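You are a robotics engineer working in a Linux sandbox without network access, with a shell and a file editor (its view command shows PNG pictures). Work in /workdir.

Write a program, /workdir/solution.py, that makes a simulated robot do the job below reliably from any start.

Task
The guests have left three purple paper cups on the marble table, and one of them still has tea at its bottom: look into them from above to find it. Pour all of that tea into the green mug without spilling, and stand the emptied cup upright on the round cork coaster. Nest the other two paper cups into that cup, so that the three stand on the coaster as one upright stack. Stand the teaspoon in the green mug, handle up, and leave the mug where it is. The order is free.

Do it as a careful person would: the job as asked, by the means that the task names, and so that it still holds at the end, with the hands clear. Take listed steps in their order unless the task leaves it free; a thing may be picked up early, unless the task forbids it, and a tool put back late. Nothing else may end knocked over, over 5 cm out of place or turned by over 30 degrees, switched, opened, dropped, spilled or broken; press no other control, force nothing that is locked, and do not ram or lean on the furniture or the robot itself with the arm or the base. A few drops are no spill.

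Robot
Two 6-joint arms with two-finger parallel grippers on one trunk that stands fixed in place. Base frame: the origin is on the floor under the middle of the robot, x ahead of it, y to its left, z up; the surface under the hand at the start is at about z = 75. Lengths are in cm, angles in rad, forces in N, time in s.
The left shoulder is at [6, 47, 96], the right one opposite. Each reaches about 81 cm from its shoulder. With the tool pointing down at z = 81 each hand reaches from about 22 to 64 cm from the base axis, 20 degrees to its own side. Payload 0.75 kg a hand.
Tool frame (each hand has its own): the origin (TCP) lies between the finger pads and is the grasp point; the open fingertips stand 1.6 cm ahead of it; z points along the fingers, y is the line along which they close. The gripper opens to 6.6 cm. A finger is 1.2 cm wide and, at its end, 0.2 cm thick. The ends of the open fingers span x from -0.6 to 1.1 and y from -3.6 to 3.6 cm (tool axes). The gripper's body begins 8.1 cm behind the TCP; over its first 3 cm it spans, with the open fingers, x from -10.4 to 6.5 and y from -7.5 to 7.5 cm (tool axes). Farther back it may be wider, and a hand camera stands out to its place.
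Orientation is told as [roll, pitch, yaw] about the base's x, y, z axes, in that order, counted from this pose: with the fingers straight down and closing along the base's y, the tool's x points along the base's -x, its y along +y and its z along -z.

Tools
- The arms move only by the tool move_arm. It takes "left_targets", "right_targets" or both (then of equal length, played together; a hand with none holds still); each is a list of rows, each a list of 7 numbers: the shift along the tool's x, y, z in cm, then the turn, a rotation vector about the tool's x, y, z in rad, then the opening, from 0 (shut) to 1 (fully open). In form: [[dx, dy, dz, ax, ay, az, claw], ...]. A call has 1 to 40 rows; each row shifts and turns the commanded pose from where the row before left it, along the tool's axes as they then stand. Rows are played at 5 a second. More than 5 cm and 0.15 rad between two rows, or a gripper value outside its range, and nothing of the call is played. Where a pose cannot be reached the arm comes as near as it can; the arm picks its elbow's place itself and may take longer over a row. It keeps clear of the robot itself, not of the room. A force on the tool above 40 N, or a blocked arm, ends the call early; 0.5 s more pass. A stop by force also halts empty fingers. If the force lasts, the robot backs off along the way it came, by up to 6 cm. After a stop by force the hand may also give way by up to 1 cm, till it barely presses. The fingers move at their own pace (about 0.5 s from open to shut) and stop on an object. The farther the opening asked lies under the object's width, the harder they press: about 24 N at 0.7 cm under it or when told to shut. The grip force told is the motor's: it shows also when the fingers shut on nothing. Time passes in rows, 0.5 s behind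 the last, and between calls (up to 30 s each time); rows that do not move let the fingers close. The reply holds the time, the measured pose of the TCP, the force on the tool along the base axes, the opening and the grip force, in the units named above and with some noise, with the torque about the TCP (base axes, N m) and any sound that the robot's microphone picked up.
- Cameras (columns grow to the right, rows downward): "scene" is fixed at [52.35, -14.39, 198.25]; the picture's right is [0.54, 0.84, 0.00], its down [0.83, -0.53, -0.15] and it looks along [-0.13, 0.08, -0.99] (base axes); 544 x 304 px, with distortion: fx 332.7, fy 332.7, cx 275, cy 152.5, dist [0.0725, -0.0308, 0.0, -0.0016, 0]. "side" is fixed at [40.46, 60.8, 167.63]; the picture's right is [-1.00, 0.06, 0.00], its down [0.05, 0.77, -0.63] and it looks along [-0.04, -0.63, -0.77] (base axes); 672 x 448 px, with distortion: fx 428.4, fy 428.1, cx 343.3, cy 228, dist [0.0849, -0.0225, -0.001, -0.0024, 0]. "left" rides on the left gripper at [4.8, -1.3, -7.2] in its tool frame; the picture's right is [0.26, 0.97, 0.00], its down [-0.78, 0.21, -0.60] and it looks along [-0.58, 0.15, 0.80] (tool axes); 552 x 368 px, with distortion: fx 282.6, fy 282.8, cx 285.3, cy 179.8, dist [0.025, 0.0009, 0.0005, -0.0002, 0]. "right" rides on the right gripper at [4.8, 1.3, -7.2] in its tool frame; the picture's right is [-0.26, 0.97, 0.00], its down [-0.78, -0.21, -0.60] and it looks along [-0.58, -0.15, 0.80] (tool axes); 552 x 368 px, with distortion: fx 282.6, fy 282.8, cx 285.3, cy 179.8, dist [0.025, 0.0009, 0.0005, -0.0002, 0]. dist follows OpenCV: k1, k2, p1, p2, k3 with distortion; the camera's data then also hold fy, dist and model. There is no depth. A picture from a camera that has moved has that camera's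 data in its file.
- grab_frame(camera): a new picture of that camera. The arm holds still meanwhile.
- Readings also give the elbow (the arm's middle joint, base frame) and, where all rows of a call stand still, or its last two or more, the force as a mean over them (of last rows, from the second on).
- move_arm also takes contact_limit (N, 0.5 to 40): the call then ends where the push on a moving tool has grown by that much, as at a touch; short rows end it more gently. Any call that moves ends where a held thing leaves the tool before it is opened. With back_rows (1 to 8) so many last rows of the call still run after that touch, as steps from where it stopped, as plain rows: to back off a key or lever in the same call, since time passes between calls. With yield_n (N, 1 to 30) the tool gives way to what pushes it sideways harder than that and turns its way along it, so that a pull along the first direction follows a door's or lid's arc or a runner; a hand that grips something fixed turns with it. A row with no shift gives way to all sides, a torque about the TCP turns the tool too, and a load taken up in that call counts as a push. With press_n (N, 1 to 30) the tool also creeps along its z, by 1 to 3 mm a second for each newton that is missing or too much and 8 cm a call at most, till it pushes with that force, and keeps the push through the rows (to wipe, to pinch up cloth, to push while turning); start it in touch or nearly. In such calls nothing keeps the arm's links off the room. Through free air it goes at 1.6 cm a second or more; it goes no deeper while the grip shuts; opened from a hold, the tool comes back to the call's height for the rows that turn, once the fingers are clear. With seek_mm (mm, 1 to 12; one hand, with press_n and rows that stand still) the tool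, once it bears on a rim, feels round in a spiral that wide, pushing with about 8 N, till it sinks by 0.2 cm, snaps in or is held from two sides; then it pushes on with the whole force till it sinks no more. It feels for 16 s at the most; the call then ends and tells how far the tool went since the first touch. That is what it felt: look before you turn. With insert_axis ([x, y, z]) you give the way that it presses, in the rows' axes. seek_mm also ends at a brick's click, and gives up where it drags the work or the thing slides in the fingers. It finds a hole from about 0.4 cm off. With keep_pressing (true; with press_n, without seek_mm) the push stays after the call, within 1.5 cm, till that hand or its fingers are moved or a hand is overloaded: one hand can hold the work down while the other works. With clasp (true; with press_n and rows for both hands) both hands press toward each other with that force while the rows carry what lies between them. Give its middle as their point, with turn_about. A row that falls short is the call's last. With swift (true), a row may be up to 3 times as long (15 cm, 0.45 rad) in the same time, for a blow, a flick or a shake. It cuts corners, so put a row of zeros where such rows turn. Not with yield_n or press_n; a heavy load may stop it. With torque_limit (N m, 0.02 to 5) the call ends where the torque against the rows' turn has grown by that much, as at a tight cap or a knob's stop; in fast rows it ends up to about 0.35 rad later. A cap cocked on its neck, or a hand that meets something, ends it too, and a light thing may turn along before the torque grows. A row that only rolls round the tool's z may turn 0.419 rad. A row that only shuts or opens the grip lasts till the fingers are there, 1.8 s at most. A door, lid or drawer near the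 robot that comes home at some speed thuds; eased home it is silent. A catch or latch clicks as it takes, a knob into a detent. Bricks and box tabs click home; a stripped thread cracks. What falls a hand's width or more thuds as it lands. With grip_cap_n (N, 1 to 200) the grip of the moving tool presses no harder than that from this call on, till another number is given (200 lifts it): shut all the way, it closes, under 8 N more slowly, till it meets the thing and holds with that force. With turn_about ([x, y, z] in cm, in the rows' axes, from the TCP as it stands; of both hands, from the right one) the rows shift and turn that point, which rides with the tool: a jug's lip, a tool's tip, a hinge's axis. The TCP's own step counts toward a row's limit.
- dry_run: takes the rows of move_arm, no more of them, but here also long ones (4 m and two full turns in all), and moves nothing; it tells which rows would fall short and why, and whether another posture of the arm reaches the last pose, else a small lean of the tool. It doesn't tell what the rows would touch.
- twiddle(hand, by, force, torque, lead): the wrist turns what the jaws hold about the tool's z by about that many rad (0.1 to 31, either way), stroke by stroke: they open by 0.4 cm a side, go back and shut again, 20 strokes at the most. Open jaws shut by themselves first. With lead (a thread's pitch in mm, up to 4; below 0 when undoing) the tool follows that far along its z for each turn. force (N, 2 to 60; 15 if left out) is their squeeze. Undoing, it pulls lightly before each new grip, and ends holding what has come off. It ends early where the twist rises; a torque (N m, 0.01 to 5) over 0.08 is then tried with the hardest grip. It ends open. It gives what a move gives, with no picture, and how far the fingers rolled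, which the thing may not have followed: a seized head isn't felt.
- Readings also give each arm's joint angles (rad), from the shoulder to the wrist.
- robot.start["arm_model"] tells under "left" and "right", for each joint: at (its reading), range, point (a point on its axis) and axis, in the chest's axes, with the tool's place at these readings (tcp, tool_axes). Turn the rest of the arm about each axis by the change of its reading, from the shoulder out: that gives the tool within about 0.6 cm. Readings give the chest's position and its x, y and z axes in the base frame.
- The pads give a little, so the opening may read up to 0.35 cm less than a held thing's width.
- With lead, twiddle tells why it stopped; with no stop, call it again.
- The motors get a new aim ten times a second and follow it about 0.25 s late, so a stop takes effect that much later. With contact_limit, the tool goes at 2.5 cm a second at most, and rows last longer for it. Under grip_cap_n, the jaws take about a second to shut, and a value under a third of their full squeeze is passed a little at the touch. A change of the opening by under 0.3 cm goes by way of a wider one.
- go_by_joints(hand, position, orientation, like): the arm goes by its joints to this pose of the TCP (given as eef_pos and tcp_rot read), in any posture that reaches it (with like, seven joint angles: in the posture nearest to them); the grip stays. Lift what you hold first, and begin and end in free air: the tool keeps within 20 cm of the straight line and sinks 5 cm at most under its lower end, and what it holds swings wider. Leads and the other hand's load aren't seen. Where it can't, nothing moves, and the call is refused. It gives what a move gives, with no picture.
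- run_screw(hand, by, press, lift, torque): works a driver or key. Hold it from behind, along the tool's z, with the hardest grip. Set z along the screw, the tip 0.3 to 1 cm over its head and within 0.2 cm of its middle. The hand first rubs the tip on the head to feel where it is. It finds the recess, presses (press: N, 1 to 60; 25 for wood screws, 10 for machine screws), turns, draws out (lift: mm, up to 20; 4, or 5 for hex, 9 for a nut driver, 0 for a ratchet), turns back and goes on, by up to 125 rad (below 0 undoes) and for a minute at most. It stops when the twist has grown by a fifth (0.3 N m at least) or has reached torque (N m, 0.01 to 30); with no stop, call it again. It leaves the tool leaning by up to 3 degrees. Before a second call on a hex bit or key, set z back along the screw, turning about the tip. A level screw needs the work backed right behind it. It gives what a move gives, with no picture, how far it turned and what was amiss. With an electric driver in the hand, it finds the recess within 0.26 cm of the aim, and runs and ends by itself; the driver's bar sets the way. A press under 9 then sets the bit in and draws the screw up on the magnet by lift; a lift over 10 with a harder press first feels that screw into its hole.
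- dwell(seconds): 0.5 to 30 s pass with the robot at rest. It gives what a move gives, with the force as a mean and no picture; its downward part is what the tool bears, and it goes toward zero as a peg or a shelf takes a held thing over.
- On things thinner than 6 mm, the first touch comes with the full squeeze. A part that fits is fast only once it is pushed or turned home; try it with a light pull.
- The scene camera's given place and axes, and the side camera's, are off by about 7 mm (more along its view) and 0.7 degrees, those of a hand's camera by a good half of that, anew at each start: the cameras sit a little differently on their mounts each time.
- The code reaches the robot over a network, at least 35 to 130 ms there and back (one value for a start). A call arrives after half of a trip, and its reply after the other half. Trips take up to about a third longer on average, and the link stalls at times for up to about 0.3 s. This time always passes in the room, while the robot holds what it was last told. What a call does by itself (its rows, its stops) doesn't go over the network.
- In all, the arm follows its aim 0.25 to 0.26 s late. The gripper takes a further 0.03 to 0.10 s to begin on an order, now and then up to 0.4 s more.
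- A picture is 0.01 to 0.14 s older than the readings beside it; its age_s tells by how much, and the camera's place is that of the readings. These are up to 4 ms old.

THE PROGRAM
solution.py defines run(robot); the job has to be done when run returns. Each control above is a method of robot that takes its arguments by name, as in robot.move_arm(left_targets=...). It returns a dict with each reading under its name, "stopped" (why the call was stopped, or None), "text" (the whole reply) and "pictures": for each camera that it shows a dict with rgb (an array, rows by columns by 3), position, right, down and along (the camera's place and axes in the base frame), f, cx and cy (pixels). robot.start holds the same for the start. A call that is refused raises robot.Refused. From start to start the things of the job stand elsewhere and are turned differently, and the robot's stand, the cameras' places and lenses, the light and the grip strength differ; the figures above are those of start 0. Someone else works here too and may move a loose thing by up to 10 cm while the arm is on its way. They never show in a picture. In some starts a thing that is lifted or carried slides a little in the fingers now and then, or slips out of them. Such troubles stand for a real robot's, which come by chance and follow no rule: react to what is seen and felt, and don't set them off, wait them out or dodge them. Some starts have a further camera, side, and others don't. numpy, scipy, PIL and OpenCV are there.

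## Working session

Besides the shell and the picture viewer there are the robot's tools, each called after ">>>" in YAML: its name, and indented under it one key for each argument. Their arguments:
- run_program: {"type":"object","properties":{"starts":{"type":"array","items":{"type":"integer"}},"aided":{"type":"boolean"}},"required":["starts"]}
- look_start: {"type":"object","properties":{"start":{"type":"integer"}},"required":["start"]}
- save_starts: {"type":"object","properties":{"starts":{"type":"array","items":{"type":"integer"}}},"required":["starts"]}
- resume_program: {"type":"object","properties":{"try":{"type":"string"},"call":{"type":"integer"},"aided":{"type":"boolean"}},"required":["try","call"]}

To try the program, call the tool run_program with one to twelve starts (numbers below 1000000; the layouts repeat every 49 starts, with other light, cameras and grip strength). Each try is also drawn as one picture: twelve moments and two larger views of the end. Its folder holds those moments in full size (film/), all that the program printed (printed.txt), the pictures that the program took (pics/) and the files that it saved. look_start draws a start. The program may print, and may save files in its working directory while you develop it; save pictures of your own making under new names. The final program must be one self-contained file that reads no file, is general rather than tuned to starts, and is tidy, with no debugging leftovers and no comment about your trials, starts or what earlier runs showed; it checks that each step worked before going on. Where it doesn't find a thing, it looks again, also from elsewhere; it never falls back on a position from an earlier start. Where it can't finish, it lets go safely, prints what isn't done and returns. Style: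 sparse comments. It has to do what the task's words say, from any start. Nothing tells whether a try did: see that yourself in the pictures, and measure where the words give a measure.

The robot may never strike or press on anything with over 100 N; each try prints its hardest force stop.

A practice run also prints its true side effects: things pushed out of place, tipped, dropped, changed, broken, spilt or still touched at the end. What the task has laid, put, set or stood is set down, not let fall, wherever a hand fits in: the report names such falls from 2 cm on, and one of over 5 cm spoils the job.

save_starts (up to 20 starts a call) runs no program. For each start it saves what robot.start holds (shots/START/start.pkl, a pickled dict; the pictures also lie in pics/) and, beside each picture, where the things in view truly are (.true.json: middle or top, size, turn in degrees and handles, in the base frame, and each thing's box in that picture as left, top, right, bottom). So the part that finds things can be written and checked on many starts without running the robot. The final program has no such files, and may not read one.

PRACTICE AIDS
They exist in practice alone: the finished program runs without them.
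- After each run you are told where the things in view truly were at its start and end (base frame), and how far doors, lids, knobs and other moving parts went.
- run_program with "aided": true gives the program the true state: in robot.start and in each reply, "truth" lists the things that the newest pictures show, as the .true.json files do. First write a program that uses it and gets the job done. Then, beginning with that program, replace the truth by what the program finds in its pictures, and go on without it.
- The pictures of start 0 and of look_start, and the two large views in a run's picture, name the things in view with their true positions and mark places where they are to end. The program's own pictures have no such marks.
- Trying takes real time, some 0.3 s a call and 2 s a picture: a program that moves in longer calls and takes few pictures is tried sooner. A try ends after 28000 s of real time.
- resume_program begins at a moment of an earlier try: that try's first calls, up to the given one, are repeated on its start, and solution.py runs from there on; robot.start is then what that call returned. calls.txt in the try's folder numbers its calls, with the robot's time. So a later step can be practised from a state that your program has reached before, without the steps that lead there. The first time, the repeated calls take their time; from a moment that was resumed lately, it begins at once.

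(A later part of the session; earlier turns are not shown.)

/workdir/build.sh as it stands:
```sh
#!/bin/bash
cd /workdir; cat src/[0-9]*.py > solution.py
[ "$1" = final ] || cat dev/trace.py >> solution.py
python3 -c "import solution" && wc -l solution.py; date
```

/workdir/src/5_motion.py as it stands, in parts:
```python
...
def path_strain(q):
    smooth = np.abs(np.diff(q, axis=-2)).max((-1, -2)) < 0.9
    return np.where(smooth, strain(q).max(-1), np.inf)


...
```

```bash
cd /workdir && cat src/6_scene.py dev/trace.py
```

```text
# ---------------------------------------------------------------- looking round

WANTED = {"cup": 3, "mug": 1, "coaster": 1}
MOVED_BY_OTHERS = 13.0


class Thing:
    """A round thing that stands upright; a stack of cups is known by its top one."""

    def __init__(self, survey, kind, foot):
        self.survey, self.kind = survey, kind
        self.has_tea, self.count = None, 1
        self.stands_at(foot)

    def stands_at(self, foot, doubt=8.0, height_doubt=0.04):
        self.mark = self.survey.add_mark(foot + RINGS[self.kind].height * UP, doubt, height_doubt)

    @property
    def ring(self):
        return self.survey.values[self.mark]

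    @property
    def foot(self):
        return self.ring - RINGS[self.kind].height * UP

    @property
    def body(self):
        radius = RINGS[self.kind].radius + 0.4
        return np.vstack([self.ring + circle(radius, 0.2), self.foot + circle(3.1 if self.kind == "cup" else radius, 0)])

    @property
    def obstacles(self):
        xy, top = self.ring[:2], self.ring[Z] + 0.2
        return {"cup": [Obstacle(xy, 4.7, top)], "coaster": [],
                "mug": [Obstacle(xy, MUG_RADIUS, top), Obstacle(xy, MUG_HANDLE_REACH, top - 1.0)]}[self.kind]


class Scene:
    """The robot, and what it knows of the things on the table."""

    def __init__(self, robot):
        self.robot, self.readings = robot, dict(robot.start)
        self.survey = Survey(robot.start)
        self.arms = [Arm(robot, self.readings, self.survey, hand) for hand in SIDE]
        self.fixed_cameras = [camera for camera in robot.start["pictures"] if camera not in SIDE]
        self.things = []
        self.postures_seen_from = {hand: [] for hand in SIDE}

    def all(self, kind):
        return [thing for thing in self.things if thing.kind == kind]

    def other(self, arm):
        return self.arms[1 - self.arms.index(arm)]

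    def arms_by_distance(self, point):
        return sorted(self.arms, key=lambda arm: length(point - shoulder(arm.hand)))

    def planner(self, arm, ignoring=None):
        obstacles = [obstacle for thing in self.things if thing is not ignoring for obstacle in thing.obstacles]
        return Planner(arm, self.other(arm), obstacles)

    def travel(self, arm, joints, opening=None, speed=18.0):
        arm.follow(self.planner(arm).free_path(joints), speed, speed / 30, opening)

    def aim_camera(self, arm, eyes, target):
        """Postures that show a target above the fingers from these places, and their costs."""
        along = unit(target - eyes)
        poses = at(eyes) @ turn(Z, np.arctan2(along[:, Y], along[:, X])) @ turn(Y, np.arccos(along[:, Z]))
        poses = poses[:, None] @ turn(Z, around(18)) @ turn(X, -0.24) @ inverse(self.survey.mounts[arm.hand])
        postures = joints_for(arm.hand, poses.reshape(-1, 4, 4))
        return postures, self.planner(arm).cost(postures[:, None], opening=FULL_OPENING, need=3.0)

    def park(self, arm, watching=None):
        """Draw an empty hand back beside its shoulder, with its camera on a point."""
        target = np.r_[WORK_AREA.mean(0), TABLE] if watching is None else watching
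        postures, cost = self.aim_camera(arm, shoulder(arm.hand) + grid([20, 24], [-6 * SIDE[arm.hand]], [24]), target)
        self.travel(arm, postures[np.argmin(cost + 0.3 * length(postures - [0, -0.4, 1.6, 0, 1.5, 0]))], FULL_OPENING)

    def look(self, camera):
        view = View(camera, self.robot.grab_frame(camera=camera)["pictures"][camera])
        self.survey.correct(view)
        for arm in self.arms:
            if arm.hand == camera:
                for shape, side in product(FINGER_SHAPES, (1, -1)):
                    view.block(apply(arm.pose, (shape + [0, arm.opening / 2, 0]) * [1, side, 1]))
            else:
                view.block_balls(*arm_balls(arm.hand, arm.joints, arm.opening))
        return view

    def look_at(self, arm, target, distances, tilts):
        """A hand camera's view of a point from a posture unlike the earlier ones; None if out of reach."""
        distance, tilt, heading = grid(distances, tilts, around(12)).T
        eyes = target + distance[:, None] * vector(np.sin(tilt) * np.cos(heading), np.sin(tilt) * np.sin(heading),
                                                   np.cos(tilt))
        postures, cost = self.aim_camera(arm, eyes, target)
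        if not np.isfinite(cost).any():
            return None
        earlier = self.postures_seen_from[arm.hand]
        cost += 0.25 * length(postures - arm.joints)
        if earlier:
            novelty = length((postures[:, None] - np.array(earlier)) * [1, 1, 1, 1, 1.5, 0.5]).min(1)
            cost -= 1.2 * np.minimum(novelty, 1.3)
        earlier.append(postures[np.argmin(cost)])
        self.travel(arm, earlier[-1], FULL_OPENING)
        return self.look(arm.hand)

    def unhidden(self, view, thing):
        """The view with all blocked that may hide the thing's ring."""
        reach = length((thing.ring - view.eye)[:2])
        return view.without([apply(arm.pose, arm.load) for arm in self.arms if arm.load is not None]
                            + [other.body for other in self.things if other.ring[Z] > thing.ring[Z] + 0.5
                               and length((other.ring - view.eye)[:2]) < reach + 4])

    def sight(self, view, thing, search=False):
        """Whether the view shows the thing, whose place is then brought up to date; None if it is hidden."""
        ring = RINGS[thing.kind]
        clear = self.unhidden(view, thing)
        in_sight = clear.shows(thing.ring + circle(ring.radius + ring.bead, 0, 24)).mean()
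        doubt = np.sqrt(np.linalg.eigvalsh(self.survey.forecast(view, thing.mark)[1])[-1])
        rise = min(2 * doubt, 4.0) if view.camera in SIDE else 0.0
        others = [other.foot for other in self.all(thing.kind) if other is not thing]
        fits = find_ring(clear, thing.kind, thing.foot, min(1 + 4 * doubt, 9), rise, others) if in_sight > 0.25 else []
        if search and not fits:
            fits = find_ring(clear, thing.kind, thing.foot, MOVED_BY_OTHERS, rise, others)
        if not fits:
            return False if in_sight > 0.5 else None
        if self.survey.surprise(view, thing.kind, fits[0], thing.mark) > 5:
            if not search:
                return False
            thing.stands_at(np.r_[origin(fits[0].pose)[:2], thing.foot[Z]])
        self.survey.add_sighting(view, thing.kind, fits[0], thing.mark)
        return True

    def sight_all(self, view):
        for thing in sorted(self.things, key=lambda thing: length(view.project(thing.ring) - view.centre)):
            self.sight(view, thing)

    def discover(self, view):
        """Add the things that are still missing, as far as the view shows them."""
        self.sight_all(view)
        for kind, wanted in WANTED.items():
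            missing = wanted - sum(thing.count for thing in self.all(kind))
            taken = [thing.foot for thing in self.things if (thing.kind == "coaster") == (kind == "coaster")]
            if missing:
                for fit in find_ring(view, kind, np.r_[WORK_AREA.mean(0), TABLE], 80, 0, taken, missing):
                    if fit.support > 0.85 and fit.seen > 0.6:
                        self.things.append(Thing(self.survey, kind, np.r_[origin(fit.pose)[:2], TABLE]))
                        self.survey.add_sighting(copy(view), kind, fit, self.things[-1].mark)

    def missing(self):
        return [kind for kind, wanted in WANTED.items() if sum(thing.count for thing in self.all(kind)) < wanted]

    def sweep(self):
        """Views of the whole table by the free hands."""
        for y, x in product((-45, -20, 0, 20, 45), (38, 56)):
            target = np.array([x, y, TABLE])
            arm = self.arms_by_distance(target)[0]
            view = self.look_at(arm, target, [40, 45], [0.2, 0.4, 0.6]) if arm.load is None else None
            if view:
                self.park(arm)
                yield view

    def find_everything(self):
        for camera in self.fixed_cameras:
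            self.discover(self.look(camera))
        views = self.sweep()
        while self.missing():
            view = next(views, None)
            if view is None:
                raise Setback("not found: " + ", ".join(self.missing()))
            self.discover(view)

    def calibrate(self, arm):
        """Look at the things within reach from unlike postures."""
        near = sorted(self.things, key=lambda thing: length(thing.ring - shoulder(arm.hand)))
        near = near[:max(2, sum(length(thing.ring - shoulder(arm.hand)) < 62 for thing in near))]
        for i in range(5):
            target = (near[i % len(near)].ring + near[(i + 1) % len(near)].ring) / 2
            view = self.look_at(arm, target, [28, 36, 44], [0.3, 0.6, 0.9])
            if view:
                self.sight_all(view)

    def confirm(self, thing, arm):
        """Find a thing anew without moving; tells how far it lies from where it was believed to be."""
        before, missed = thing.foot, False
        for camera in [arm.hand, *self.fixed_cameras, self.other(arm).hand]:
            seen = self.sight(self.look(camera), thing, search=True)
            if seen:
                return length(thing.foot - before)
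            missed = missed or seen is False
        if missed:
            raise Setback(f"the {thing.kind} is no longer where it was")
        return 0.0

    def inspect(self, thing):
        """Look into a vessel from above, to place it exactly and to see whether it holds tea."""
        for arm in 2 * self.arms_by_distance(thing.ring):
            view = self.look_at(arm, thing.ring, [18, 22, 26], [0.05, 0.15, 0.25]) if arm.load is None else None
            if view and self.sight(view, thing, search=True):
                share = tea_share(view, thing.foot, RINGS[thing.kind])
                self.sight_all(view)
                if share is not None:
                    thing.has_tea = share > 0.3
                    return arm
            if view:
                self.park(arm)
                self.confirm(thing, arm)
        raise Setback(f"no view into the {thing.kind}")

    def spoons_in(self, views, near=None):
        views = [view.without(thing.body + shift for thing in self.things for shift in circle(3, 0, 4)) for view in views]
        area = WORK_AREA if near is None else np.clip([near[:2] - 22, near[:2] + 22], *WORK_AREA)
        return TableMap(views, *area).spoons()

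    def find_spoon(self):
        guesses = self.spoons_in([self.look(camera) for camera in self.fixed_cameras])
        for guess in guesses[:4]:
            place = origin(guess.pose)
            arm = self.arms_by_distance(place)[0]
            views = [self.look_at(arm, place, [24, 28], [0.1, 0.3]) for _ in range(2)]
            if all(views):
                spoon = self.spoons_in(views, place)[0]
                if spoon.score > 0.13:
                    return spoon.pose
        raise Setback("not found: teaspoon")



# ======================= development tracer =======================
import pickle as _pk, time as _tm, traceback as _tb, functools as _ft
_LOG=[]; _S={'truth':[], 'depth':0, 'n':0, 't':0, 'job':None, 'pic':0}
def _log(*a):
    with open('out.txt','a') as f: print('%3d %5.0f'%(_S['n'],_S['t']),' '*_S['depth'],*a,file=f)
def _f(v,n=2): return '['+' '.join('%.*f'%(n,x) for x in np.ravel(v))+']'
_KN={'used paper cup':'cup','mug':'mug','coaster':'coaster','teaspoon':'spoon'}
def _true(kind,p):
    c=[]
    for t in _S['truth']:
        if _KN.get(t['name'])==kind and 'centre' in t:
            x=np.array(t['centre'],float)
            if kind=='mug': x[:2]-=1.87*np.array([np.cos(np.radians(t['yaw'])),np.sin(np.radians(t['yaw']))])
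            c.append((x,t))
    return min(c,key=lambda c:length(c[0]-p)) if c else (None,None)
class _Robot:
    def __init__(s,r): s.r=r; s.start=r.start; s.Refused=r.Refused; _S['truth']=r.start.get('truth',[]); _LOG.append(('start',{},r.start))
    def __getattr__(s,name):
        def call(**kw):
            r=getattr(s.r,name)(**kw); _S['n']+=1; _S['t']=r.get('time',_S['t']); _S['truth']=r.get('truth',_S['truth'])
            _LOG.append((name,kw,{k:v for k,v in r.items() if k!='pictures'}))
            odd=[x for x in r['text'].split('\n') if not x.startswith(('left_','right_','time','chest','taken')) and 'allow a turn' not in x]
            if odd or r['stopped']: _log('!!',name,r['stopped'],odd)
            return r
        return call
def _wrap(cls,name,after=None,enter=False):
    f=getattr(cls,name)
    @_ft.wraps(f)
    def g(*a,**k):
        if enter: _log('>',name,*[getattr(x,'hand',getattr(x,'kind','')) for x in a[1:]]); _S['depth']+=1
        try: r=f(*a,**k)
        except Setback as e:
            if not hasattr(e,'told'): _log('SETBACK',name,e); e.told=1
            raise
        finally:
            if enter: _S['depth']-=1
        if after: after(r,*a,**k)
        return r
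    setattr(cls,name,g)
_VIEWS=[]
def _a_look(v,s,cam):
    v.n=_S['n']; d=dict(v.__dict__); d['rgb']=cv2.imencode('.png',v.rgb.astype(np.uint8))[1]; d['blocked']=cv2.imencode('.png',v.blocked)[1]; d['channels']={}
    d['truth']=_S['truth']; d['things']=[(t.kind,t.foot.copy(),t.body) for t in s.things]; d['arms']={a.hand:(a.pose,a.opening,a.load) for a in s.arms}; d['grip']=_S['job'].grip
    d['why']=[x.name for x in _tb.extract_stack() if x.name not in('g','look','_a_look')][-4:]
    _VIEWS.append(d)
def _a_sight(r,s,view,thing,search=False):
    if r is None and not search: return
    x,t=_true(thing.kind,thing.foot+[0,0,7.7]); e=''
    if r and hasattr(s.survey,'last'): e='sur %.1f seen %.2f sup %.2f'%s.survey.last
    if search or not r or s.survey.last[0]>3: _log('sight',view.camera,thing.kind,r,_f(thing.foot,1),'err '+_f((thing.foot-x)[:2]) if t else '',e,(t['foot_top_z'],t['tilt']) if t and thing.kind=='cup' and t['foot_top_z'][0]!=75 else '')
def _a_sur(r,s,view,kind,fit,mark): s.last=(r,fit.seen,fit.support)
def _a_see(r,j,arm,grip):
    if r is None: _log('in hand: NONE open',arm.opening); return
    T=arm.pose@r; c=apply(T,np.array([[0,0,7.75]]))[0]; x,t=_true('cup',c); d=inverse(grip)@r
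    _log('in hand: pinch',_f(origin(inverse(r))),'turned',_f(np.degrees(rotation_vector(d)),1),'tilt %.1f'%np.degrees(np.arccos(min(1,T[2,2]))),('true %d err %s'%(t['tilt'],_f(c-x)) if t else ''),'open',arm.opening,arm.readings[arm.hand+'_gripper_force'])
_st=Arm.settle
def _settle(s,goal,within=0.2,point=(0,0,0)):
    P=np.array([point],float); n=_S['n']; e0=(apply(s.pose,P)-apply(goal,P))[0]; r=_st(s,goal,within,point)
    _log('settle',s.hand,_f(e0),'->',_f((apply(s.pose,P)-apply(goal,P))[0]),_S['n']-n,'q',_f(s.joints,1),'F',_f(s.readings[s.hand+'_ft_force'],0)); return r
Arm.settle=_settle
def _a_cal(r,s,arm):
    v=s.survey; sd=np.sqrt(np.diag(v.covariance)); i=v.joint_error[arm.hand]; m=v.mount_error[arm.hand]
    _log('cal',arm.hand,_f(np.degrees(v.values[i]),1),_f(np.degrees(sd[i]),1),_f(v.values[m][:3]),_f(sd[m][:3]),len(v.sightings[arm.hand]))
def _a_sp(r,s,views,*a,**k):
    x,t=_true('spoon',np.zeros(3))
    _log('spoons',[v.camera for v in views],[(_f(origin(q.pose)[:2],1),round(float(np.degrees(np.arctan2(q.pose[1,0],q.pose[0,0])))),round(float(q.score),2)) for q in r[:3]],(x,t['yaw']) if t else '')
_wrap(Scene,'look',_a_look); _wrap(Scene,'sight',_a_sight); _wrap(Survey,'surprise',_a_sur); _wrap(Job,'see_cup_in_hand',_a_see); _wrap(Scene,'calibrate',_a_cal,True); _wrap(Scene,'spoons_in',_a_sp)
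_wrap(Scene,'inspect',lambda r,s,t,*a,**k:_log('tea',t.kind,t.has_tea))
_wrap(Job,'plan_grasp',lambda r,j,*a:_log('plan',r and (r[0].hand,'lean %.2f'%np.arcsin(r[1][0,2]))))
for _n in [n for n,f in vars(Job).items() if callable(f) and not n.startswith('_') and not n.endswith('choices') and n not in('see_cup_in_hand','plan_grasp','choose','check_grip','place_cup')]: _wrap(Job,_n,None,True)
_wrap(Job,'__init__',lambda r,j,*a:_S.update(job=j))
_run=run
def run(robot):
    t=_tm.time(); c=_tm.process_time()
    try: _run(_Robot(robot))
    except Exception: _log(_tb.format_exc()); print('CRASH',_tb.format_exc()[-300:])
    finally:
        _log('END real %.0f cpu %.0f'%(_tm.time()-t,_tm.process_time()-c),[(t['name'][-5:],t['centre'],t['tilt'],t['foot_top_z']) for t in _S['truth'] if 'centre' in t])
        _pk.dump(_LOG,open('log.pkl','wb')); _pk.dump(_VIEWS,open('views.pkl','wb'))
```

```bash
cd /workdir && cat src/7_job.py
```

```text
# ---------------------------------------------------------------- the job

CUP_POINTS = np.vstack([circle(cup_radius(z) + 0.2 * (z == CUP_HEIGHT), z, 10) for z in np.linspace(0, CUP_HEIGHT, 7)])
CUP_LIP = np.array([4.45, 0, CUP_HEIGHT])
CUP_OPENING, SPOON_OPENING = 4.0, 3.2
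CUP_LEANS = (0.0, 0.2, 0.4, 0.55)
CARRY_HEIGHT = 2.8
# Tilt of the cup in degrees, and how far its lip then is short of the mug's middle and above the mug's rim.
POUR = np.array([[0, 9.0, 8.8], [15, 7.0, 8.4], [30, 4.8, 7.4], [45, 2.4, 5.8], [55, 1.2, 4.4], [63, 1.0, 3.4],
                 [72, 1.0, 2.6], [80, 0.9, 2.2], [88, 0.7, 2.2], [98, 0.5, 2.3], [108, 0.4, 2.5]])
LAST_DRY_STEP, LAST_FLOWING_STEP = 3, 8


def cup_grip(hand, lean, depth):
    """The cup's pose in the tool's axes when its wall is pinched; it hangs where the hand's camera sees it."""
    wall = shift(0.1 - cup_radius(CUP_HEIGHT), 0, CUP_HEIGHT) @ turn(Y, -CUP_TAPER) @ shift(0, 0, -depth)
    return inverse(wall @ turn(Z, SIDE[hand] * np.pi / 2) @ turn(Y, np.pi - lean))


def pour_poses(mug_foot, headings, lips, grip):
    """Tool poses, shaped (choice, step), that pour towards these headings over these places of the rim."""
    tilt, back, height = POUR.T
    cup = shift(-back, 0, MUG_HEIGHT + height) @ turn(Y, np.radians(tilt)) @ at(-CUP_LIP)
    return at(mug_foot) @ turn(Z, headings)[:, None] @ cup @ turn(Z, lips)[:, None] @ inverse(grip)


def spoon_grip(lean, flip):
    """The spoon's pose in the tool's axes when the fingertips, on the table, hold the end of its handle."""
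    tips = shift(-4.2, 0, 0.6 * np.sin(lean) - 0.8) @ turn(Y, -lean) @ turn(Z, flip) @ turn(X, np.pi)
    return inverse(tips @ shift(0, 0, -FINGERTIP))


def standing_spoon_poses(mug_foot):
    """Spoon poses, shaped (choice, step), that lower it bowl first into the mug."""
    heading, slant = grid(around(24), [0.0, 0.2]).T
    poses = turn(Z, heading) @ shift(-6 * slant, 0, 1.3) @ turn(Y, np.pi / 2 + slant) @ shift(-7, 0, 0)
    return at(mug_foot + grid([0], [0], [10.5, 5, 0])) @ poses[:, None]


def raised(pose, height):
    return shift(0, 0, height) @ pose


class Job:
    def __init__(self, robot):
        self.scene = Scene(robot)
        self.held = self.grip = self.tea_cup = self.stack = None
        self.surveyed = self.poured = self.spoon_stands = False

    @property
    def mug(self):
        return self.scene.all("mug")[0]

    @property
    def coaster(self):
        return self.scene.all("coaster")[0]

    # ------------------------------------------------------------ cups

    def grasp_choices(self, arm, cup, grip, lift=4.5):
        """Postures that pinch a standing cup all round its rim, and their costs."""
        poses = at(cup.foot) @ turn(Z, around(24)) @ inverse(grip)
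        postures = joints_for(arm.hand, np.stack([raised(poses, lift), poses], 1))
        return poses, postures[:, 1], self.scene.planner(arm, cup).cost(postures, opening=CUP_OPENING)

    def pour_choices(self, arm, grip, ignoring=None):
        headings, lips = grid(around(24), span(1.1, 0.5)).T
        postures = joints_for(arm.hand, pour_poses(self.mug.foot, headings, lips, grip))
        cost = self.scene.planner(arm, ignoring).cost(postures, apply(grip, CUP_POINTS), 0.0)
        wrist_turns = np.abs(np.diff(postures[..., 3], axis=1)).max(1)
        return np.c_[headings, lips], postures[:, 0], cost + 0.3 * np.abs(lips) + 1.5 * wrist_turns

    def stand_choices(self, arm, grip, foot, lift, ignoring=None):
        """Postures that hold a cup upright above a place, to lower it there, and their costs."""
        poses = at(foot) @ turn(Z, around(24)) @ inverse(grip)
        postures = joints_for(arm.hand, np.stack([raised(poses, lift), poses], 1))
        return around(24), postures[:, 0], self.scene.planner(arm, ignoring).cost(postures, apply(grip, CUP_POINTS), 0.0)

    def plan_grasp(self, cup, depth, next_choices):
        """The arm, grip and tool pose that suit both the cup's place and what comes next; None if none does."""
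        best, best_cost = None, np.inf
        for arm, lean in product(self.scene.arms, CUP_LEANS):
            grip = cup_grip(arm.hand, lean, depth)
            poses, postures, cost = self.grasp_choices(arm, cup, grip)
            if np.isfinite(cost).any():
                _, next_postures, next_cost = next_choices(arm, grip)
                cost = cost + lean + (next_cost + 0.3 * length(postures[:, None] - next_postures)).min(1)
                if cost.min() < best_cost:
                    best, best_cost = (arm, grip, poses[np.argmin(cost)]), cost.min()
        return best

    def choose(self, arm, choices, purpose):
        options, postures, cost = choices
        if not np.isfinite(cost).any():
            raise Setback(f"the {arm.hand} arm has no posture to {purpose}")
        return options[np.argmin(cost + 0.3 * length(postures - arm.joints))]

    def see_cup_in_hand(self, arm, grip):
        """The pose in the tool's axes of the cup between the fingers, or None if there is none."""
        view = self.scene.look(arm.hand)
        swing, roll, slide = grid(span(0.5, 0.04), span(0.16, 0.08), span(1.2, 0.3)).T
        pinch = origin(inverse(grip))
        poses = arm.pose @ turn(Y, swing) @ grip @ at(pinch) @ turn(Z, roll) @ at(-pinch) @ shift(0, 0, slide)
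        scores = score_poses(view, "cup", poses, with_wall=True) - 4 * np.abs(swing)
        fits = [refine(view, "cup", pose, (0.5, 0.5, 0.7, 0.06, 0.06, 1e-3), with_wall=True)
                for pose in (arm.pose @ grip, *poses[np.argsort(-scores)[:2]])]
        fit = max(fits, key=lambda fit: fit.support * fit.seen)
        return inverse(arm.pose) @ fit.pose if fit.support > 0.55 and fit.seen > 0.2 else None

    def check_grip(self, arm):
        grip = self.see_cup_in_hand(arm, self.grip)
        if grip is None:
            raise Setback("the cup is not in the fingers")
        self.grip, arm.load = grip, apply(grip, CUP_POINTS)

    def pick_cup(self, cup, depth, next_choices):
        """Pinch a cup by its wall and lift it. Gives the arm, or None if no arm can do what comes next."""
        scene = self.scene
        for _ in range(5):
            plan = self.plan_grasp(cup, depth, next_choices)
            if plan is None:
                return None
            arm, grip, pose = plan
            from_cup = at(-cup.foot) @ pose
            scene.travel(arm, joints_for(arm.hand, raised(pose, depth + 3.6)), CUP_OPENING)
            arm.settle(raised(pose, depth + 3.6), 0.4)
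            if scene.confirm(cup, arm) > 1.0:
                continue
            pose = at(cup.foot) @ from_cup
            arm.move_straight(pose, 4)
            arm.settle(pose)
            between = self.see_cup_in_hand(arm, grip)
            if between is None or length(apply(between, CUP_LIP[None]) - apply(grip, CUP_LIP[None])) > 1.0:
                arm.move_straight(raised(pose, depth + 3.6), 4)
                scene.confirm(cup, arm)
                continue
            arm.set_opening(0.0, rows=7)
            scene.things.remove(cup)
            self.held, self.grip, arm.load = cup, grip, apply(grip, CUP_POINTS)
            arm.move_straight(raised(pose, CARRY_HEIGHT), 3)
            self.check_grip(arm)
            return arm
        raise Setback("the cup does not stay where it is seen")

    def carry(self, arm, pose):
        path = self.scene.planner(arm).upright_path(pose, origin(self.grip))
        arm.follow(path, 10.0, 0.45)

    def hold_over(self, arm, target, height, lowest):
        """Bring the held cup upright over a thing, its foot so high above the thing's. Gives its heading."""
        for _ in range(5):
            heading = self.choose(arm, self.stand_choices(arm, self.grip, target.foot + lowest * UP, height - lowest,
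                                                          target), f"reach over the {target.kind}")
            above = shift(0, 0, height) @ turn(Z, heading)
            self.carry(arm, at(target.foot) @ above @ inverse(self.grip))
            self.check_grip(arm)
            self.place_cup(arm, at(target.foot) @ above)
            if self.scene.confirm(target, arm) < 0.6:
                return heading
        raise Setback(f"the {target.kind} does not stay where it is seen")

    def place_cup(self, arm, cup_pose, speed=4.0, within=0.2):
        pose = cup_pose @ inverse(self.grip)
        arm.move_straight(pose, speed)
        arm.settle(pose, within, origin(self.grip))

    def release_cup(self, arm):
        arm.set_opening(2.4, rows=5)
        cup, self.held, arm.load = self.held, None, None
        arm.move_straight(raised(arm.pose, 5.0), 3)
        return cup

    def set_down(self, arm, foot, heading):
        pose = at(foot) @ turn(Z, heading)
        self.place_cup(arm, raised(pose, 0.7))
        self.check_grip(arm)
        self.place_cup(arm, raised(pose, -0.1), 1.5, 0.35)
        self.held.stands_at(foot, 0.5)
        self.scene.things.append(self.held)
        self.scene.confirm(self.release_cup(arm), arm)

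    # ------------------------------------------------------------ steps

    def survey(self):
        scene = self.scene
        for arm in scene.arms:
            scene.park(arm)
        scene.find_everything()
        for arm in scene.arms:
            scene.calibrate(arm)
            scene.park(arm)
        for cup in scene.all("cup"):
            scene.park(scene.inspect(cup))
        with_tea = [cup for cup in scene.all("cup") if cup.has_tea]
        if len(with_tea) != 1:
            raise Setback(f"{len(with_tea)} cups seem to hold tea")
        self.tea_cup, self.surveyed = with_tea[0], True

    def pour(self):
        scene, cup, mug = self.scene, self.tea_cup, self.mug
        for arm in scene.arms:
            scene.park(arm, mug.ring)
        arm = self.pick_cup(cup, 1.3, lambda arm, grip: self.pour_choices(arm, grip, cup))
        if arm is None:
            raise Setback("neither arm can pour")
        home = arm.pose @ self.grip

        def poses():
            return pour_poses(mug.foot, *choice[:, None], self.grip)[0]

        def tilt(steps, spin):
            corners = poses()[steps]
            path = np.concatenate([glide(a, b, 4)[1:] for a, b in zip(corners, corners[1:])])
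            arm.follow(joints_for(arm.hand, path), 6.0, spin)

        for _ in range(4):
            choice = self.choose(arm, self.pour_choices(arm, self.grip), "pour")
            self.carry(arm, poses()[0])
            self.check_grip(arm)
            if scene.confirm(mug, arm) > 1.0:
                continue
            tilt(np.s_[:LAST_DRY_STEP + 1], 0.25)
            self.check_grip(arm)
            if scene.confirm(mug, arm) < 0.6:
                break
            tilt(np.s_[LAST_DRY_STEP::-1], 0.25)
        else:
            raise Setback("the mug does not stay where it is seen")
        for step in range(LAST_DRY_STEP, len(POUR) - 1):
            lip = apply(self.grip @ turn(Z, -choice[1]), CUP_LIP[None])[0]
            arm.settle(poses()[step], 0.25 if step == LAST_DRY_STEP else 0.5, lip)
            tilt(np.s_[step:step + 2], 0.045 if LAST_DRY_STEP < step < LAST_FLOWING_STEP else 0.12)
            self.check_grip(arm)
        scene.readings.update(scene.robot.dwell(seconds=4))
        tilt(np.s_[::-1], 0.3)
        self.check_grip(arm)
        self.carry(arm, at(cup.foot + CARRY_HEIGHT * UP) @ turn(Z, np.arctan2(home[1, 0], home[0, 0])) @ inverse(self.grip))
        self.set_down(arm, cup.foot, np.arctan2(home[1, 0], home[0, 0]))
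        scene.park(arm)
        scene.park(scene.inspect(cup))
        if cup.has_tea:
            raise Setback("there is still tea in the cup")
        self.poured = True

    def stand_on_coaster(self):
        cup, coaster = self.tea_cup, self.coaster
        arm = self.pick_cup(cup, 0.8, lambda arm, grip: self.stand_choices(arm, grip, coaster.foot + UP, 3, cup))
        if arm is None:
            raise Setback("neither arm can take the cup to the coaster")
        heading = self.hold_over(arm, coaster, CARRY_HEIGHT, COASTER_HEIGHT)
        self.set_down(arm, coaster.foot + COASTER_HEIGHT * UP, heading)
        self.stack = cup

    def nest_one(self):
        scene, stack = self.scene, self.stack
        cup = min((cup for cup in scene.all("cup") if cup is not stack), key=lambda cup: length(cup.foot - stack.foot))
        arm = self.pick_cup(cup, 0.4, lambda arm, grip: self.stand_choices(arm, grip, stack.foot + 2 * UP, CUP_HEIGHT, stack))
        if arm is None:
            raise Setback("neither arm can take a cup to the stack")
        heading = self.hold_over(arm, stack, CUP_HEIGHT + 2, 2)
        for height in (CUP_HEIGHT + 1, 10, 5):
            self.place_cup(arm, at(stack.foot + height * UP) @ turn(Z, heading))
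            self.check_grip(arm)
        fingertips = apply(inverse(self.grip), grid([-0.7, 0.7], [0], [FINGERTIP]))
        height = CUP_HEIGHT - fingertips[:, Z].min() + 0.2
        self.place_cup(arm, at(stack.foot + height * UP) @ turn(Z, heading), 2.0, 0.35)
        self.release_cup(arm)
        stack.count += 1
        stack.stands_at(stack.foot + 1.0 * UP, 0.5, 0.7)
        scene.confirm(stack, arm)

    def stand_spoon(self):
        scene, mug = self.scene, self.mug
        for arm in scene.arms:
            scene.park(arm, mug.ring)
        spoon = scene.find_spoon()
        arm = scene.arms_by_distance(origin(spoon))[0]
        planner = scene.planner(arm)

        def stand_choices(grip):
            poses = standing_spoon_poses(mug.foot) @ inverse(grip)
            postures = joints_for(arm.hand, poses)
            return at(-mug.foot) @ poses, postures[:, 0], scene.planner(arm).cost(postures, np.zeros((1, 3)), 1.0)

        leans, flips = grid([0.1, 0.25, 0.4, 0.55], [0, np.pi]).T
        grips = spoon_grip(leans, flips)
        poses = spoon @ inverse(grips)
        cost = planner.cost(joints_for(arm.hand, np.stack([raised(poses, 6), raised(poses, 0.5)], 1)), opening=SPOON_OPENING)
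        cost += [stand_choices(grip)[2].min() for grip in grips]
        if not np.isfinite(cost).any():
            raise Setback("no way to take the spoon to the mug")
        grip, pose = grips[np.argmin(cost)], poses[np.argmin(cost)]
        scene.travel(arm, joints_for(arm.hand, raised(pose, 6)), SPOON_OPENING)
        scene.look(arm.hand)
        arm.move_straight(raised(pose, 1.8))
        arm.settle(raised(pose, 1.8))
        scene.look(arm.hand)
        arm.move_straight(raised(pose, -0.1), 2)
        arm.settle(raised(pose, -0.05), 0.35)
        scene.look(arm.hand)
        arm.set_opening(0.0, rows=6)
        arm.move_straight(raised(pose, 4), 3)
        scene.look(arm.hand)
        if arm.opening < 0.25:
            raise Setback("the spoon is not in the fingers")
        arm.load = apply(grip, SPOON_POINTS)
        for _ in range(4):
            from_mug = self.choose(arm, stand_choices(grip), "stand the spoon")
            scene.travel(arm, joints_for(arm.hand, at(mug.foot) @ from_mug[0]), speed=12)
            if scene.confirm(mug, arm) < 1.0:
                break
        for pose in at(mug.foot) @ from_mug:
            arm.move_straight(pose, 4)
            arm.settle(pose, 0.25, apply(grip, np.array([[7.0, 0, 0]]))[0])
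            scene.look(scene.other(arm).hand)
        arm.set_opening(SPOON_OPENING, rows=8)
        arm.load = None
        arm.move_straight(raised(arm.pose @ shift(0, 0, -6), 2), 3)
        arm.move_straight(raised(arm.pose, 5))
        scene.park(scene.inspect(mug))
        self.spoon_stands = True


def run(robot):
    job = Job(robot)
    job.survey()
    job.pour()
    job.stand_on_coaster()
    job.nest_one()
    job.nest_one()
    job.stand_spoon()
```

```bash
cd /workdir && sed -i 's/smooth = np.abs(np.diff(q, axis=-2)).max((-1, -2)) < 0.9/smooth = np.abs(np.diff(q, axis=-2)).max((-1, -2), initial=0) < 0.9/' src/5_motion.py && ./build.sh && nproc && free -g && ls runs
```

```text
1415 solution.py
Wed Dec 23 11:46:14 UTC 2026
2
               total        used        free      shared  buff/cache   available
Mem:               3           0           3           0           0           3
Swap:              0           0           0
002_start0
003_start0
003_start10
003_start6
004_start6
005_start6
```

>>> run_program:
  starts: [6]
  aided: true

```text
start 6: the program ran to its end; ended at 263 s after 148 calls; force stops 0; side effects: cup far is still touched; picture: runs/006_start6/film.png
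truly, at the start (base frame, cm): used paper cup middle [39.9, 9.8, 82.7], turned -39.0 degrees; mug middle [44.1, -11.1, 79.7], turned -64.0 degrees; coaster top [33.3, 36.2, 75.6], turned -77.0 degrees; used paper cup middle [63.3, 29.0, 82.7], turned 94.0 degrees; used paper cup middle [45.5, 45.8, 82.7], turned -179.0 degrees; cup far top [63.3, 29.0, 75.9], turned 94.0 degrees; teaspoon middle [41.2, -39.9, 75.7], turned 179.0 degrees; mug green top [43.3, -9.5, 75.7], turned -64.0 degrees; coaster middle [33.3, 36.2, 75.3], turned -77.0 degrees
truly, at the end (base frame, cm): used paper cup middle [32.6, 36.1, 83.3], turned 22.0 degrees; mug middle [44.1, -11.1, 79.7], turned -64.0 degrees; coaster top [33.3, 36.2, 75.6], turned -77.0 degrees; used paper cup middle [32.6, 36.1, 84.7], turned 166.0 degrees; cup near top [32.6, 36.1, 76.5], turned 22.0 degrees; used paper cup middle [32.6, 35.9, 94.4], turned 59.0 degrees; cup right top [32.6, 36.1, 77.8], turned 166.0 degrees; teaspoon middle [41.2, -39.9, 75.7], turned 179.0 degrees; mug green top [43.3, -9.5, 75.7], turned -64.0 degrees; coaster middle [33.3, 36.2, 75.3], turned -77.0 degrees
CRASH ine 1367, in g
    try: r=f(*a,**k)
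           ~^^^^^^^^
  File "solution.py", line 1266, in nest_one
    self.check_grip(arm)
    ~~~~~~~~~~~~~~~^^^^^
  File "solution.py", line 1116, in check_grip
    raise Setback("the cup is not in the fingers")
<run_path>.Setback: the cup is not in the fingers
```

```bash
cd /workdir && cat runs/006_start6/out.txt | cut -c1-220; ls runs/006_start6 runs/006_start6/film
```

```text
  0     0  > survey
  4     8   > calibrate left
  6    12    sight left mug False [43.0 -10.4 75.0] err [-0.24 -0.96]  
  8    14    sight left mug False [42.8 -10.3 75.0] err [-0.43 -0.87]  
 14    23   cal left [-0.9 -0.0 -0.1 5.1 -0.0 -1.0 0.0 -0.1 -0.2 0.1] [0.5 0.3 0.3 0.2 0.3 0.4 0.3 0.4 0.2 0.4] [-0.09 -0.37 0.06] [0.15 0.14 0.14] 12
 15    28   > calibrate right
 25    41   cal right [-0.5 0.1 -0.0 0.6 1.5 -1.7 0.0 0.0 -0.2 0.1] [0.1 0.3 0.3 0.2 0.1 0.3 0.2 0.4 0.2 0.2] [0.12 0.10 -0.05] [0.15 0.13 0.15] 16
 28    52   sight left cup True [63.3 28.5 75.0] err [0.01 -0.51] sur 0.8 seen 1.00 sup 1.00 
 28    52   tea cup False
 31    60   sight left cup True [39.8 9.4 75.0] err [-0.09 -0.41] sur 2.5 seen 0.97 sup 1.00 
 31    60   tea cup True
 34    68   sight left cup True [45.6 45.3 75.0] err [0.10 -0.53] sur 0.9 seen 1.00 sup 1.00 
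 34    68   tea cup False
 35    74  > pour
 37    76   > pick_cup cup  
 37    76    plan ('right', 'lean -0.40')
 40    84    settle right [0.14 -0.30 -1.22] -> [-0.06 -0.08 -0.17] 2 q [1.1 0.8 0.8 0.1 1.2 -0.6] F [10 19 -1]
 41    84    sight right cup True [39.8 9.3 75.0] err [-0.08 -0.47] sur 0.4 seen 0.67 sup 0.97 
 43    88    settle right [-0.08 0.18 1.26] -> [-0.03 0.04 0.16] 1 q [1.1 0.8 0.9 0.1 1.0 -0.6] F [1 4 6]
 44    88    in hand: pinch [-4.28 0.05 14.43] turned [-0.6 0.3 0.0] tilt 0.2 true 0 err [-0.04 -0.48 -0.02] open 4.0 0.1
 47    93    in hand: pinch [-4.10 -0.04 13.70] turned [8.3 -0.5 0.0] tilt 7.2 true 1 err [0.12 0.55 0.25] open 0.19 31.8
 47    93   > carry right 
 49    96   in hand: pinch [-4.23 -0.20 13.85] turned [0.5 0.5 0.0] tilt 0.8 true 7 err [0.78 0.46 0.00] open 0.19 31.7
 50    96   sight right mug None [43.1 -10.0 75.0] err [-0.16 -0.57]  
 51    96   sight scene mug True [43.1 -10.0 75.0] err [-0.16 -0.57] sur 0.9 seen 1.00 sup 1.00 
 53   101   in hand: pinch [-4.31 -0.24 13.89] turned [0.7 -0.2 0.0] tilt 44.2 true 45 err [0.98 0.53 -0.10] open 0.18 31.5
 54   101   sight right mug None [43.1 -10.0 75.0] err [-0.16 -0.57]  
 55   101   sight scene mug True [43.1 -10.0 75.0] err [-0.16 -0.57] sur 0.9 seen 0.72 sup 0.84 
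 55   101   settle right [0.15 -0.03 0.05] -> [0.15 -0.03 0.05] 0 q [0.7 0.5 1.4 0.8 1.1 -0.3] F [3 3 4]
 57   104   in hand: pinch [-4.26 -0.29 13.87] turned [-0.1 -0.1 0.0] tilt 54.1 true 55 err [0.97 0.58 -0.22] open 0.18 32.1
 57   104   settle right [0.13 -0.11 0.11] -> [0.13 -0.11 0.11] 0 q [0.6 0.5 1.4 0.9 1.2 -0.4] F [-3 -0 3]
 59   108   in hand: pinch [-4.18 -0.45 13.87] turned [-1.8 0.1 -4.8] tilt 62.4 true 63 err [0.65 0.36 -0.13] open 0.18 31.3
 60   110   settle right [-0.29 -0.51 0.14] -> [0.10 0.08 -0.23] 1 q [0.6 0.6 1.5 1.1 1.3 -0.6] F [14 10 -2]
 62   114   in hand: pinch [-4.14 -0.55 13.83] turned [0.6 0.3 0.0] tilt 72.2 true 72 err [0.75 0.45 -0.07] open 0.18 31.6
 62   114   settle right [0.14 0.09 0.06] -> [0.14 0.09 0.06] 0 q [0.5 0.6 1.5 1.3 1.4 -0.7] F [-14 -7 0]
 64   118   in hand: pinch [-4.14 -0.58 13.78] turned [1.2 0.4 0.0] tilt 80.3 true 80 err [0.83 0.50 -0.00] open 0.16 30.6
 64   118   settle right [0.16 0.11 0.11] -> [0.16 0.11 0.11] 0 q [0.5 0.7 1.4 1.3 1.5 -0.7] F [-16 -8 1]
 66   123   in hand: pinch [-4.24 -0.62 13.78] turned [0.9 -0.0 0.0] tilt 88.1 true 87 err [0.94 0.67 -0.04] open 0.13 29.5
 66   123   settle right [0.27 0.17 0.36] -> [0.27 0.17 0.36] 0 q [0.4 0.7 1.4 1.4 1.6 -0.7] F [-9 -2 4]
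 68   125   in hand: pinch [-4.05 -0.78 13.72] turned [-2.1 -0.5 -5.1] tilt 97.8 true 98 err [0.68 0.37 -0.06] open 0.13 30.3
 70   128   settle right [-0.08 -0.30 0.49] -> [0.03 0.01 -0.19] 2 q [0.4 0.8 1.4 1.6 1.7 -0.8] F [18 8 -9]
 72   130   in hand: pinch [-3.96 -0.66 13.82] turned [-6.3 -0.8 -5.1] tilt 106.9 true 107 err [-0.15 -0.50 -0.02] open 0.13 29.2
 75   143   in hand: pinch [-3.92 -0.99 13.89] turned [0.4 -0.3 -4.3] tilt 0.9 true 1 err [-0.23 -0.32 -0.01] open 0.13 30.3
 75   143   > carry right 
 76   146   > set_down right  
 79   150    settle right [-0.13 -0.26 0.27] -> [-0.11 -0.00 -0.14] 2 q [1.0 0.9 0.8 0.2 1.2 -1.0] F [-13 -19 -2]
 80   150    in hand: pinch [-3.97 -0.96 13.89] turned [0.0 0.1 -0.0] tilt 0.3 true 0 err [-0.02 -0.49 0.00] open 0.13 29.5
 81   152    settle right [0.06 0.05 0.10] -> [0.06 0.05 0.10] 0 q [1.0 0.9 0.8 0.2 1.2 -1.0] F [6 10 8]
 81   152    > release_cup right
 84   157    sight right cup True [39.9 9.4 75.0] err [-0.03 -0.46] sur 0.3 seen 0.59 sup 0.96 
 87   166   sight left cup True [39.8 9.4 75.0] err [-0.08 -0.53] sur 1.8 seen 1.00 sup 1.00 
 87   166   tea cup False
 88   171  > stand_on_coaster
 88   171   > pick_cup cup  
 88   171    plan ('left', 'lean -0.00')
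 89   175    settle left [-0.00 0.06 -0.18] -> [-0.00 0.06 -0.18] 0 q [1.0 0.5 1.3 -0.1 1.3 -0.3] F [-9 14 -1]
 90   175    sight left cup True [39.8 9.4 75.0] err [-0.10 -0.52] sur 1.1 seen 0.79 sup 0.95 
 91   177    settle left [0.01 -0.01 -0.12] -> [0.01 -0.01 -0.12] 0 q [1.0 0.5 1.4 -0.1 1.2 -0.3] F [2 -2 6]
 92   177    in hand: pinch [-4.27 -0.05 14.61] turned [0.3 -0.4 0.0] tilt 0.8 true 0 err [-0.07 -0.38 0.03] open 4.0 0.1
 95   182    in hand: pinch [-4.18 0.09 14.47] turned [0.2 1.4 4.6] tilt 2.2 true 2 err [-0.12 -0.40 0.01] open 0.13 32.6
 95   182   > hold_over left coaster  
 95   182    > carry left 
 97   186    in hand: pinch [-4.19 0.03 14.51] turned [0.1 -0.1 0.0] tilt 0.4 true 1 err [0.01 -0.43 0.11] open 0.13 33.6
 99   188    settle left [-0.16 0.15 -0.20] -> [0.12 -0.07 0.02] 1 q [0.6 -0.1 2.2 -0.1 1.1 0.1] F [-1 -1 -8]
100   188    sight left coaster True [33.3 35.8 75.0] err [-0.01 -0.40] sur 1.3 seen 0.33 sup 1.00 
100   188   > set_down left  
102   191    settle left [0.13 -0.19 0.18] -> [-0.02 -0.11 -0.02] 1 q [0.6 -0.1 2.2 -0.1 1.0 0.1] F [0 -2 6]
103   191    in hand: pinch [-4.18 0.07 14.53] turned [0.0 -0.1 0.0] tilt 0.2 true 1 err [0.03 -0.41 0.11] open 0.13 32.6
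104   193    settle left [0.10 -0.19 0.21] -> [0.10 -0.19 0.21] 0 q [0.6 -0.1 2.2 -0.1 1.0 0.1] F [1 -3 11]
104   193    > release_cup left
107   198    sight left cup True [33.4 35.5 75.6] err [0.02 -0.37] sur 0.7 seen 0.68 sup 1.00 ([75.6, 91.1], 0)
107   198  > nest_one
107   198   > pick_cup cup  
107   198    plan ('left', 'lean -0.00')
109   205    settle left [-0.09 -0.22 -0.33] -> [-0.00 0.01 -0.12] 1 q [-0.1 0.3 1.5 0.1 1.4 2.3] F [5 0 -2]
110   205    sight left cup True [45.6 45.3 75.0] err [0.07 -0.52] sur 2.3 seen 0.79 sup 0.91 
111   207    settle left [0.11 0.07 0.08] -> [0.11 0.07 0.08] 0 q [-0.1 0.4 1.6 0.1 1.2 2.3] F [2 1 6]
112   207    in hand: pinch [-4.47 0.03 14.99] turned [0.1 0.2 0.0] tilt 0.2 true 0 err [0.08 -0.56 0.26] open 4.02 0.0
115   211    in hand: pinch [-4.32 -0.26 14.78] turned [-0.6 2.3 -0.0] tilt 2.0 true 2 err [0.14 -0.61 0.21] open 0.13 33.1
115   211   > hold_over left cup  
115   211    > carry left 
117   216    in hand: pinch [-4.40 -0.25 14.91] turned [0.1 -0.2 -0.0] tilt 0.2 true 0 err [-0.05 -0.64 0.07] open 0.13 33.4
119   219    settle left [0.10 0.21 -0.04] -> [0.09 0.00 0.06] 1 q [0.2 -0.1 1.6 0.1 1.7 2.3] F [11 -3 4]
120   219    sight left cup True [33.4 35.5 75.6] err [0.02 -0.43] sur 0.7 seen 0.38 sup 0.94 ([75.6, 91.1], 0)
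121   220   settle left [0.04 -0.04 0.09] -> [0.04 -0.04 0.09] 0 q [0.2 -0.1 1.6 0.1 1.7 2.3] F [14 -3 6]
122   220   in hand: pinch [-4.36 -0.23 14.85] turned [-0.0 -0.1 -0.0] tilt 0.2 true 0 err [-0.03 -0.62 0.10] open 0.13 33.6
124   224   settle left [0.10 -0.12 0.26] -> [0.05 -0.07 -0.05] 1 q [0.2 -0.0 1.8 0.1 1.5 2.3] F [0 -0 5]
125   224   in hand: pinch [-4.31 -0.29 14.77] turned [-0.2 0.4 -0.3] tilt 0.6 true 0 err [0.01 -0.45 0.15] open 0.13 33.7
126   227   settle left [-0.09 -0.09 0.06] -> [-0.09 -0.09 0.06] 0 q [0.2 0.0 1.9 0.1 1.3 2.3] F [2 -1 6]
127   227   in hand: pinch [-3.95 0.02 14.45] turned [2.3 1.2 4.9] tilt 2.7 true 1 err [0.62 -0.50 0.37] open 0.13 33.4
128   229   settle left [0.12 -0.03 0.08] -> [0.12 -0.03 0.08] 0 q [0.2 0.1 2.0 0.1 1.3 2.2] F [3 0 6]
128   229   > release_cup left
131   234   sight left cup True [32.6 35.5 76.8] err [-0.01 -0.56] sur 1.7 seen 0.72 sup 0.94 ([76.9, 92.4], 0)
131   234  > nest_one
131   234   > pick_cup cup  
131   234    plan ('left', 'lean -0.00')
132   242    settle left [0.07 -0.10 -0.21] -> [0.07 -0.10 -0.21] 0 q [0.3 0.7 0.9 0.0 1.5 -1.8] F [-25 8 -5]
133   242    sight left cup True [63.4 28.4 75.0] err [0.10 -0.60] sur 1.4 seen 0.80 sup 0.97 
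134   244    settle left [0.05 -0.03 -0.08] -> [0.05 -0.03 -0.08] 0 q [0.3 0.7 1.0 0.0 1.3 -1.8] F [4 -1 6]
135   244    in hand: pinch [-4.25 0.31 14.81] turned [0.3 0.8 4.3] tilt 0.9 true 0 err [0.06 -0.51 0.23] open 3.98 0.1
138   249    in hand: pinch [-4.22 0.08 14.58] turned [0.1 1.5 4.6] tilt 2.5 true 3 err [0.06 -0.57 0.21] open 0.13 33.3
138   249   > hold_over left cup  
138   249    > carry left 
140   255    in hand: pinch [-4.17 0.10 14.58] turned [-0.2 -0.1 -0.3] tilt 0.4 true 1 err [-0.02 -0.51 0.15] open 0.13 32.6
141   256    settle left [0.04 0.14 -0.04] -> [0.04 0.14 -0.04] 0 q [0.2 -0.4 1.9 0.1 1.6 -2.5] F [10 -2 7]
142   256    sight left cup True [32.6 35.5 76.9] err [0.01 -0.58] sur 0.9 seen 0.36 sup 1.00 ([76.9, 92.4], 0)
144   259   settle left [0.16 0.20 -0.01] -> [0.02 -0.02 -0.07] 1 q [0.2 -0.4 1.9 0.1 1.5 -2.5] F [-7 3 -8]
145   259   in hand: pinch [-4.17 0.37 14.60] turned [0.0 -0.0 4.3] tilt 0.2 true 1 err [-0.04 -0.48 0.13] open 0.13 32.8
147   263   settle left [-0.13 -0.16 -0.06] -> [-0.11 -0.03 -0.14] 1 q [0.2 -0.4 2.1 0.1 1.3 -2.6] F [-8 2 -6]
148   263   in hand: NONE open 0.13
148   263   SETBACK nest_one the cup is not in the fingers
148   263  Traceback (most recent call last):
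  File "solution.py", line 1411, in run
    try: _run(_Robot(robot))
         ~~~~^^^^^^^^^^^^^^^
  File "solution.py", line 1333, in run
    job.nest_one()
    ~~~~~~~~~~~~^^
  File "solution.py", line 1367, in g
    try: r=f(*a,**k)
           ~^^^^^^^^
  File "solution.py", line 1266, in nest_one
    self.check_grip(arm)
    ~~~~~~~~~~~~~~~^^^^^
  File "solution.py", line 1116, in check_grip
    raise Setback("the cup is not in the fingers")
<run_path>.Setback: the cup is not in the fingers

148   263  END real 364 cpu 12 [('r cup', [32.6, 36.1, 83.3], 0, [75.6, 91.1]), ('mug', [44.1, -11.1, 79.7], 0, [75.0, 84.5]), ('r cup', [32.6, 36.1, 84.7], 0, [76.9, 92.4]), ('r cup', [32.6, 35.9, 94.4], 1, [86.6, 102.2
runs/006_start6:
calls.txt
film
film.png
log.pkl
out.txt
pics
printed.txt
solution.py
views.pkl

runs/006_start6/film:
00_0s.png
01_14s.png
02_36s.png
03_56s.png
04_74s.png
05_93s.png
06_108s.png
07_131s.png
08_162s.png
09_193s.png
10_229s.png
11_263s.png
```

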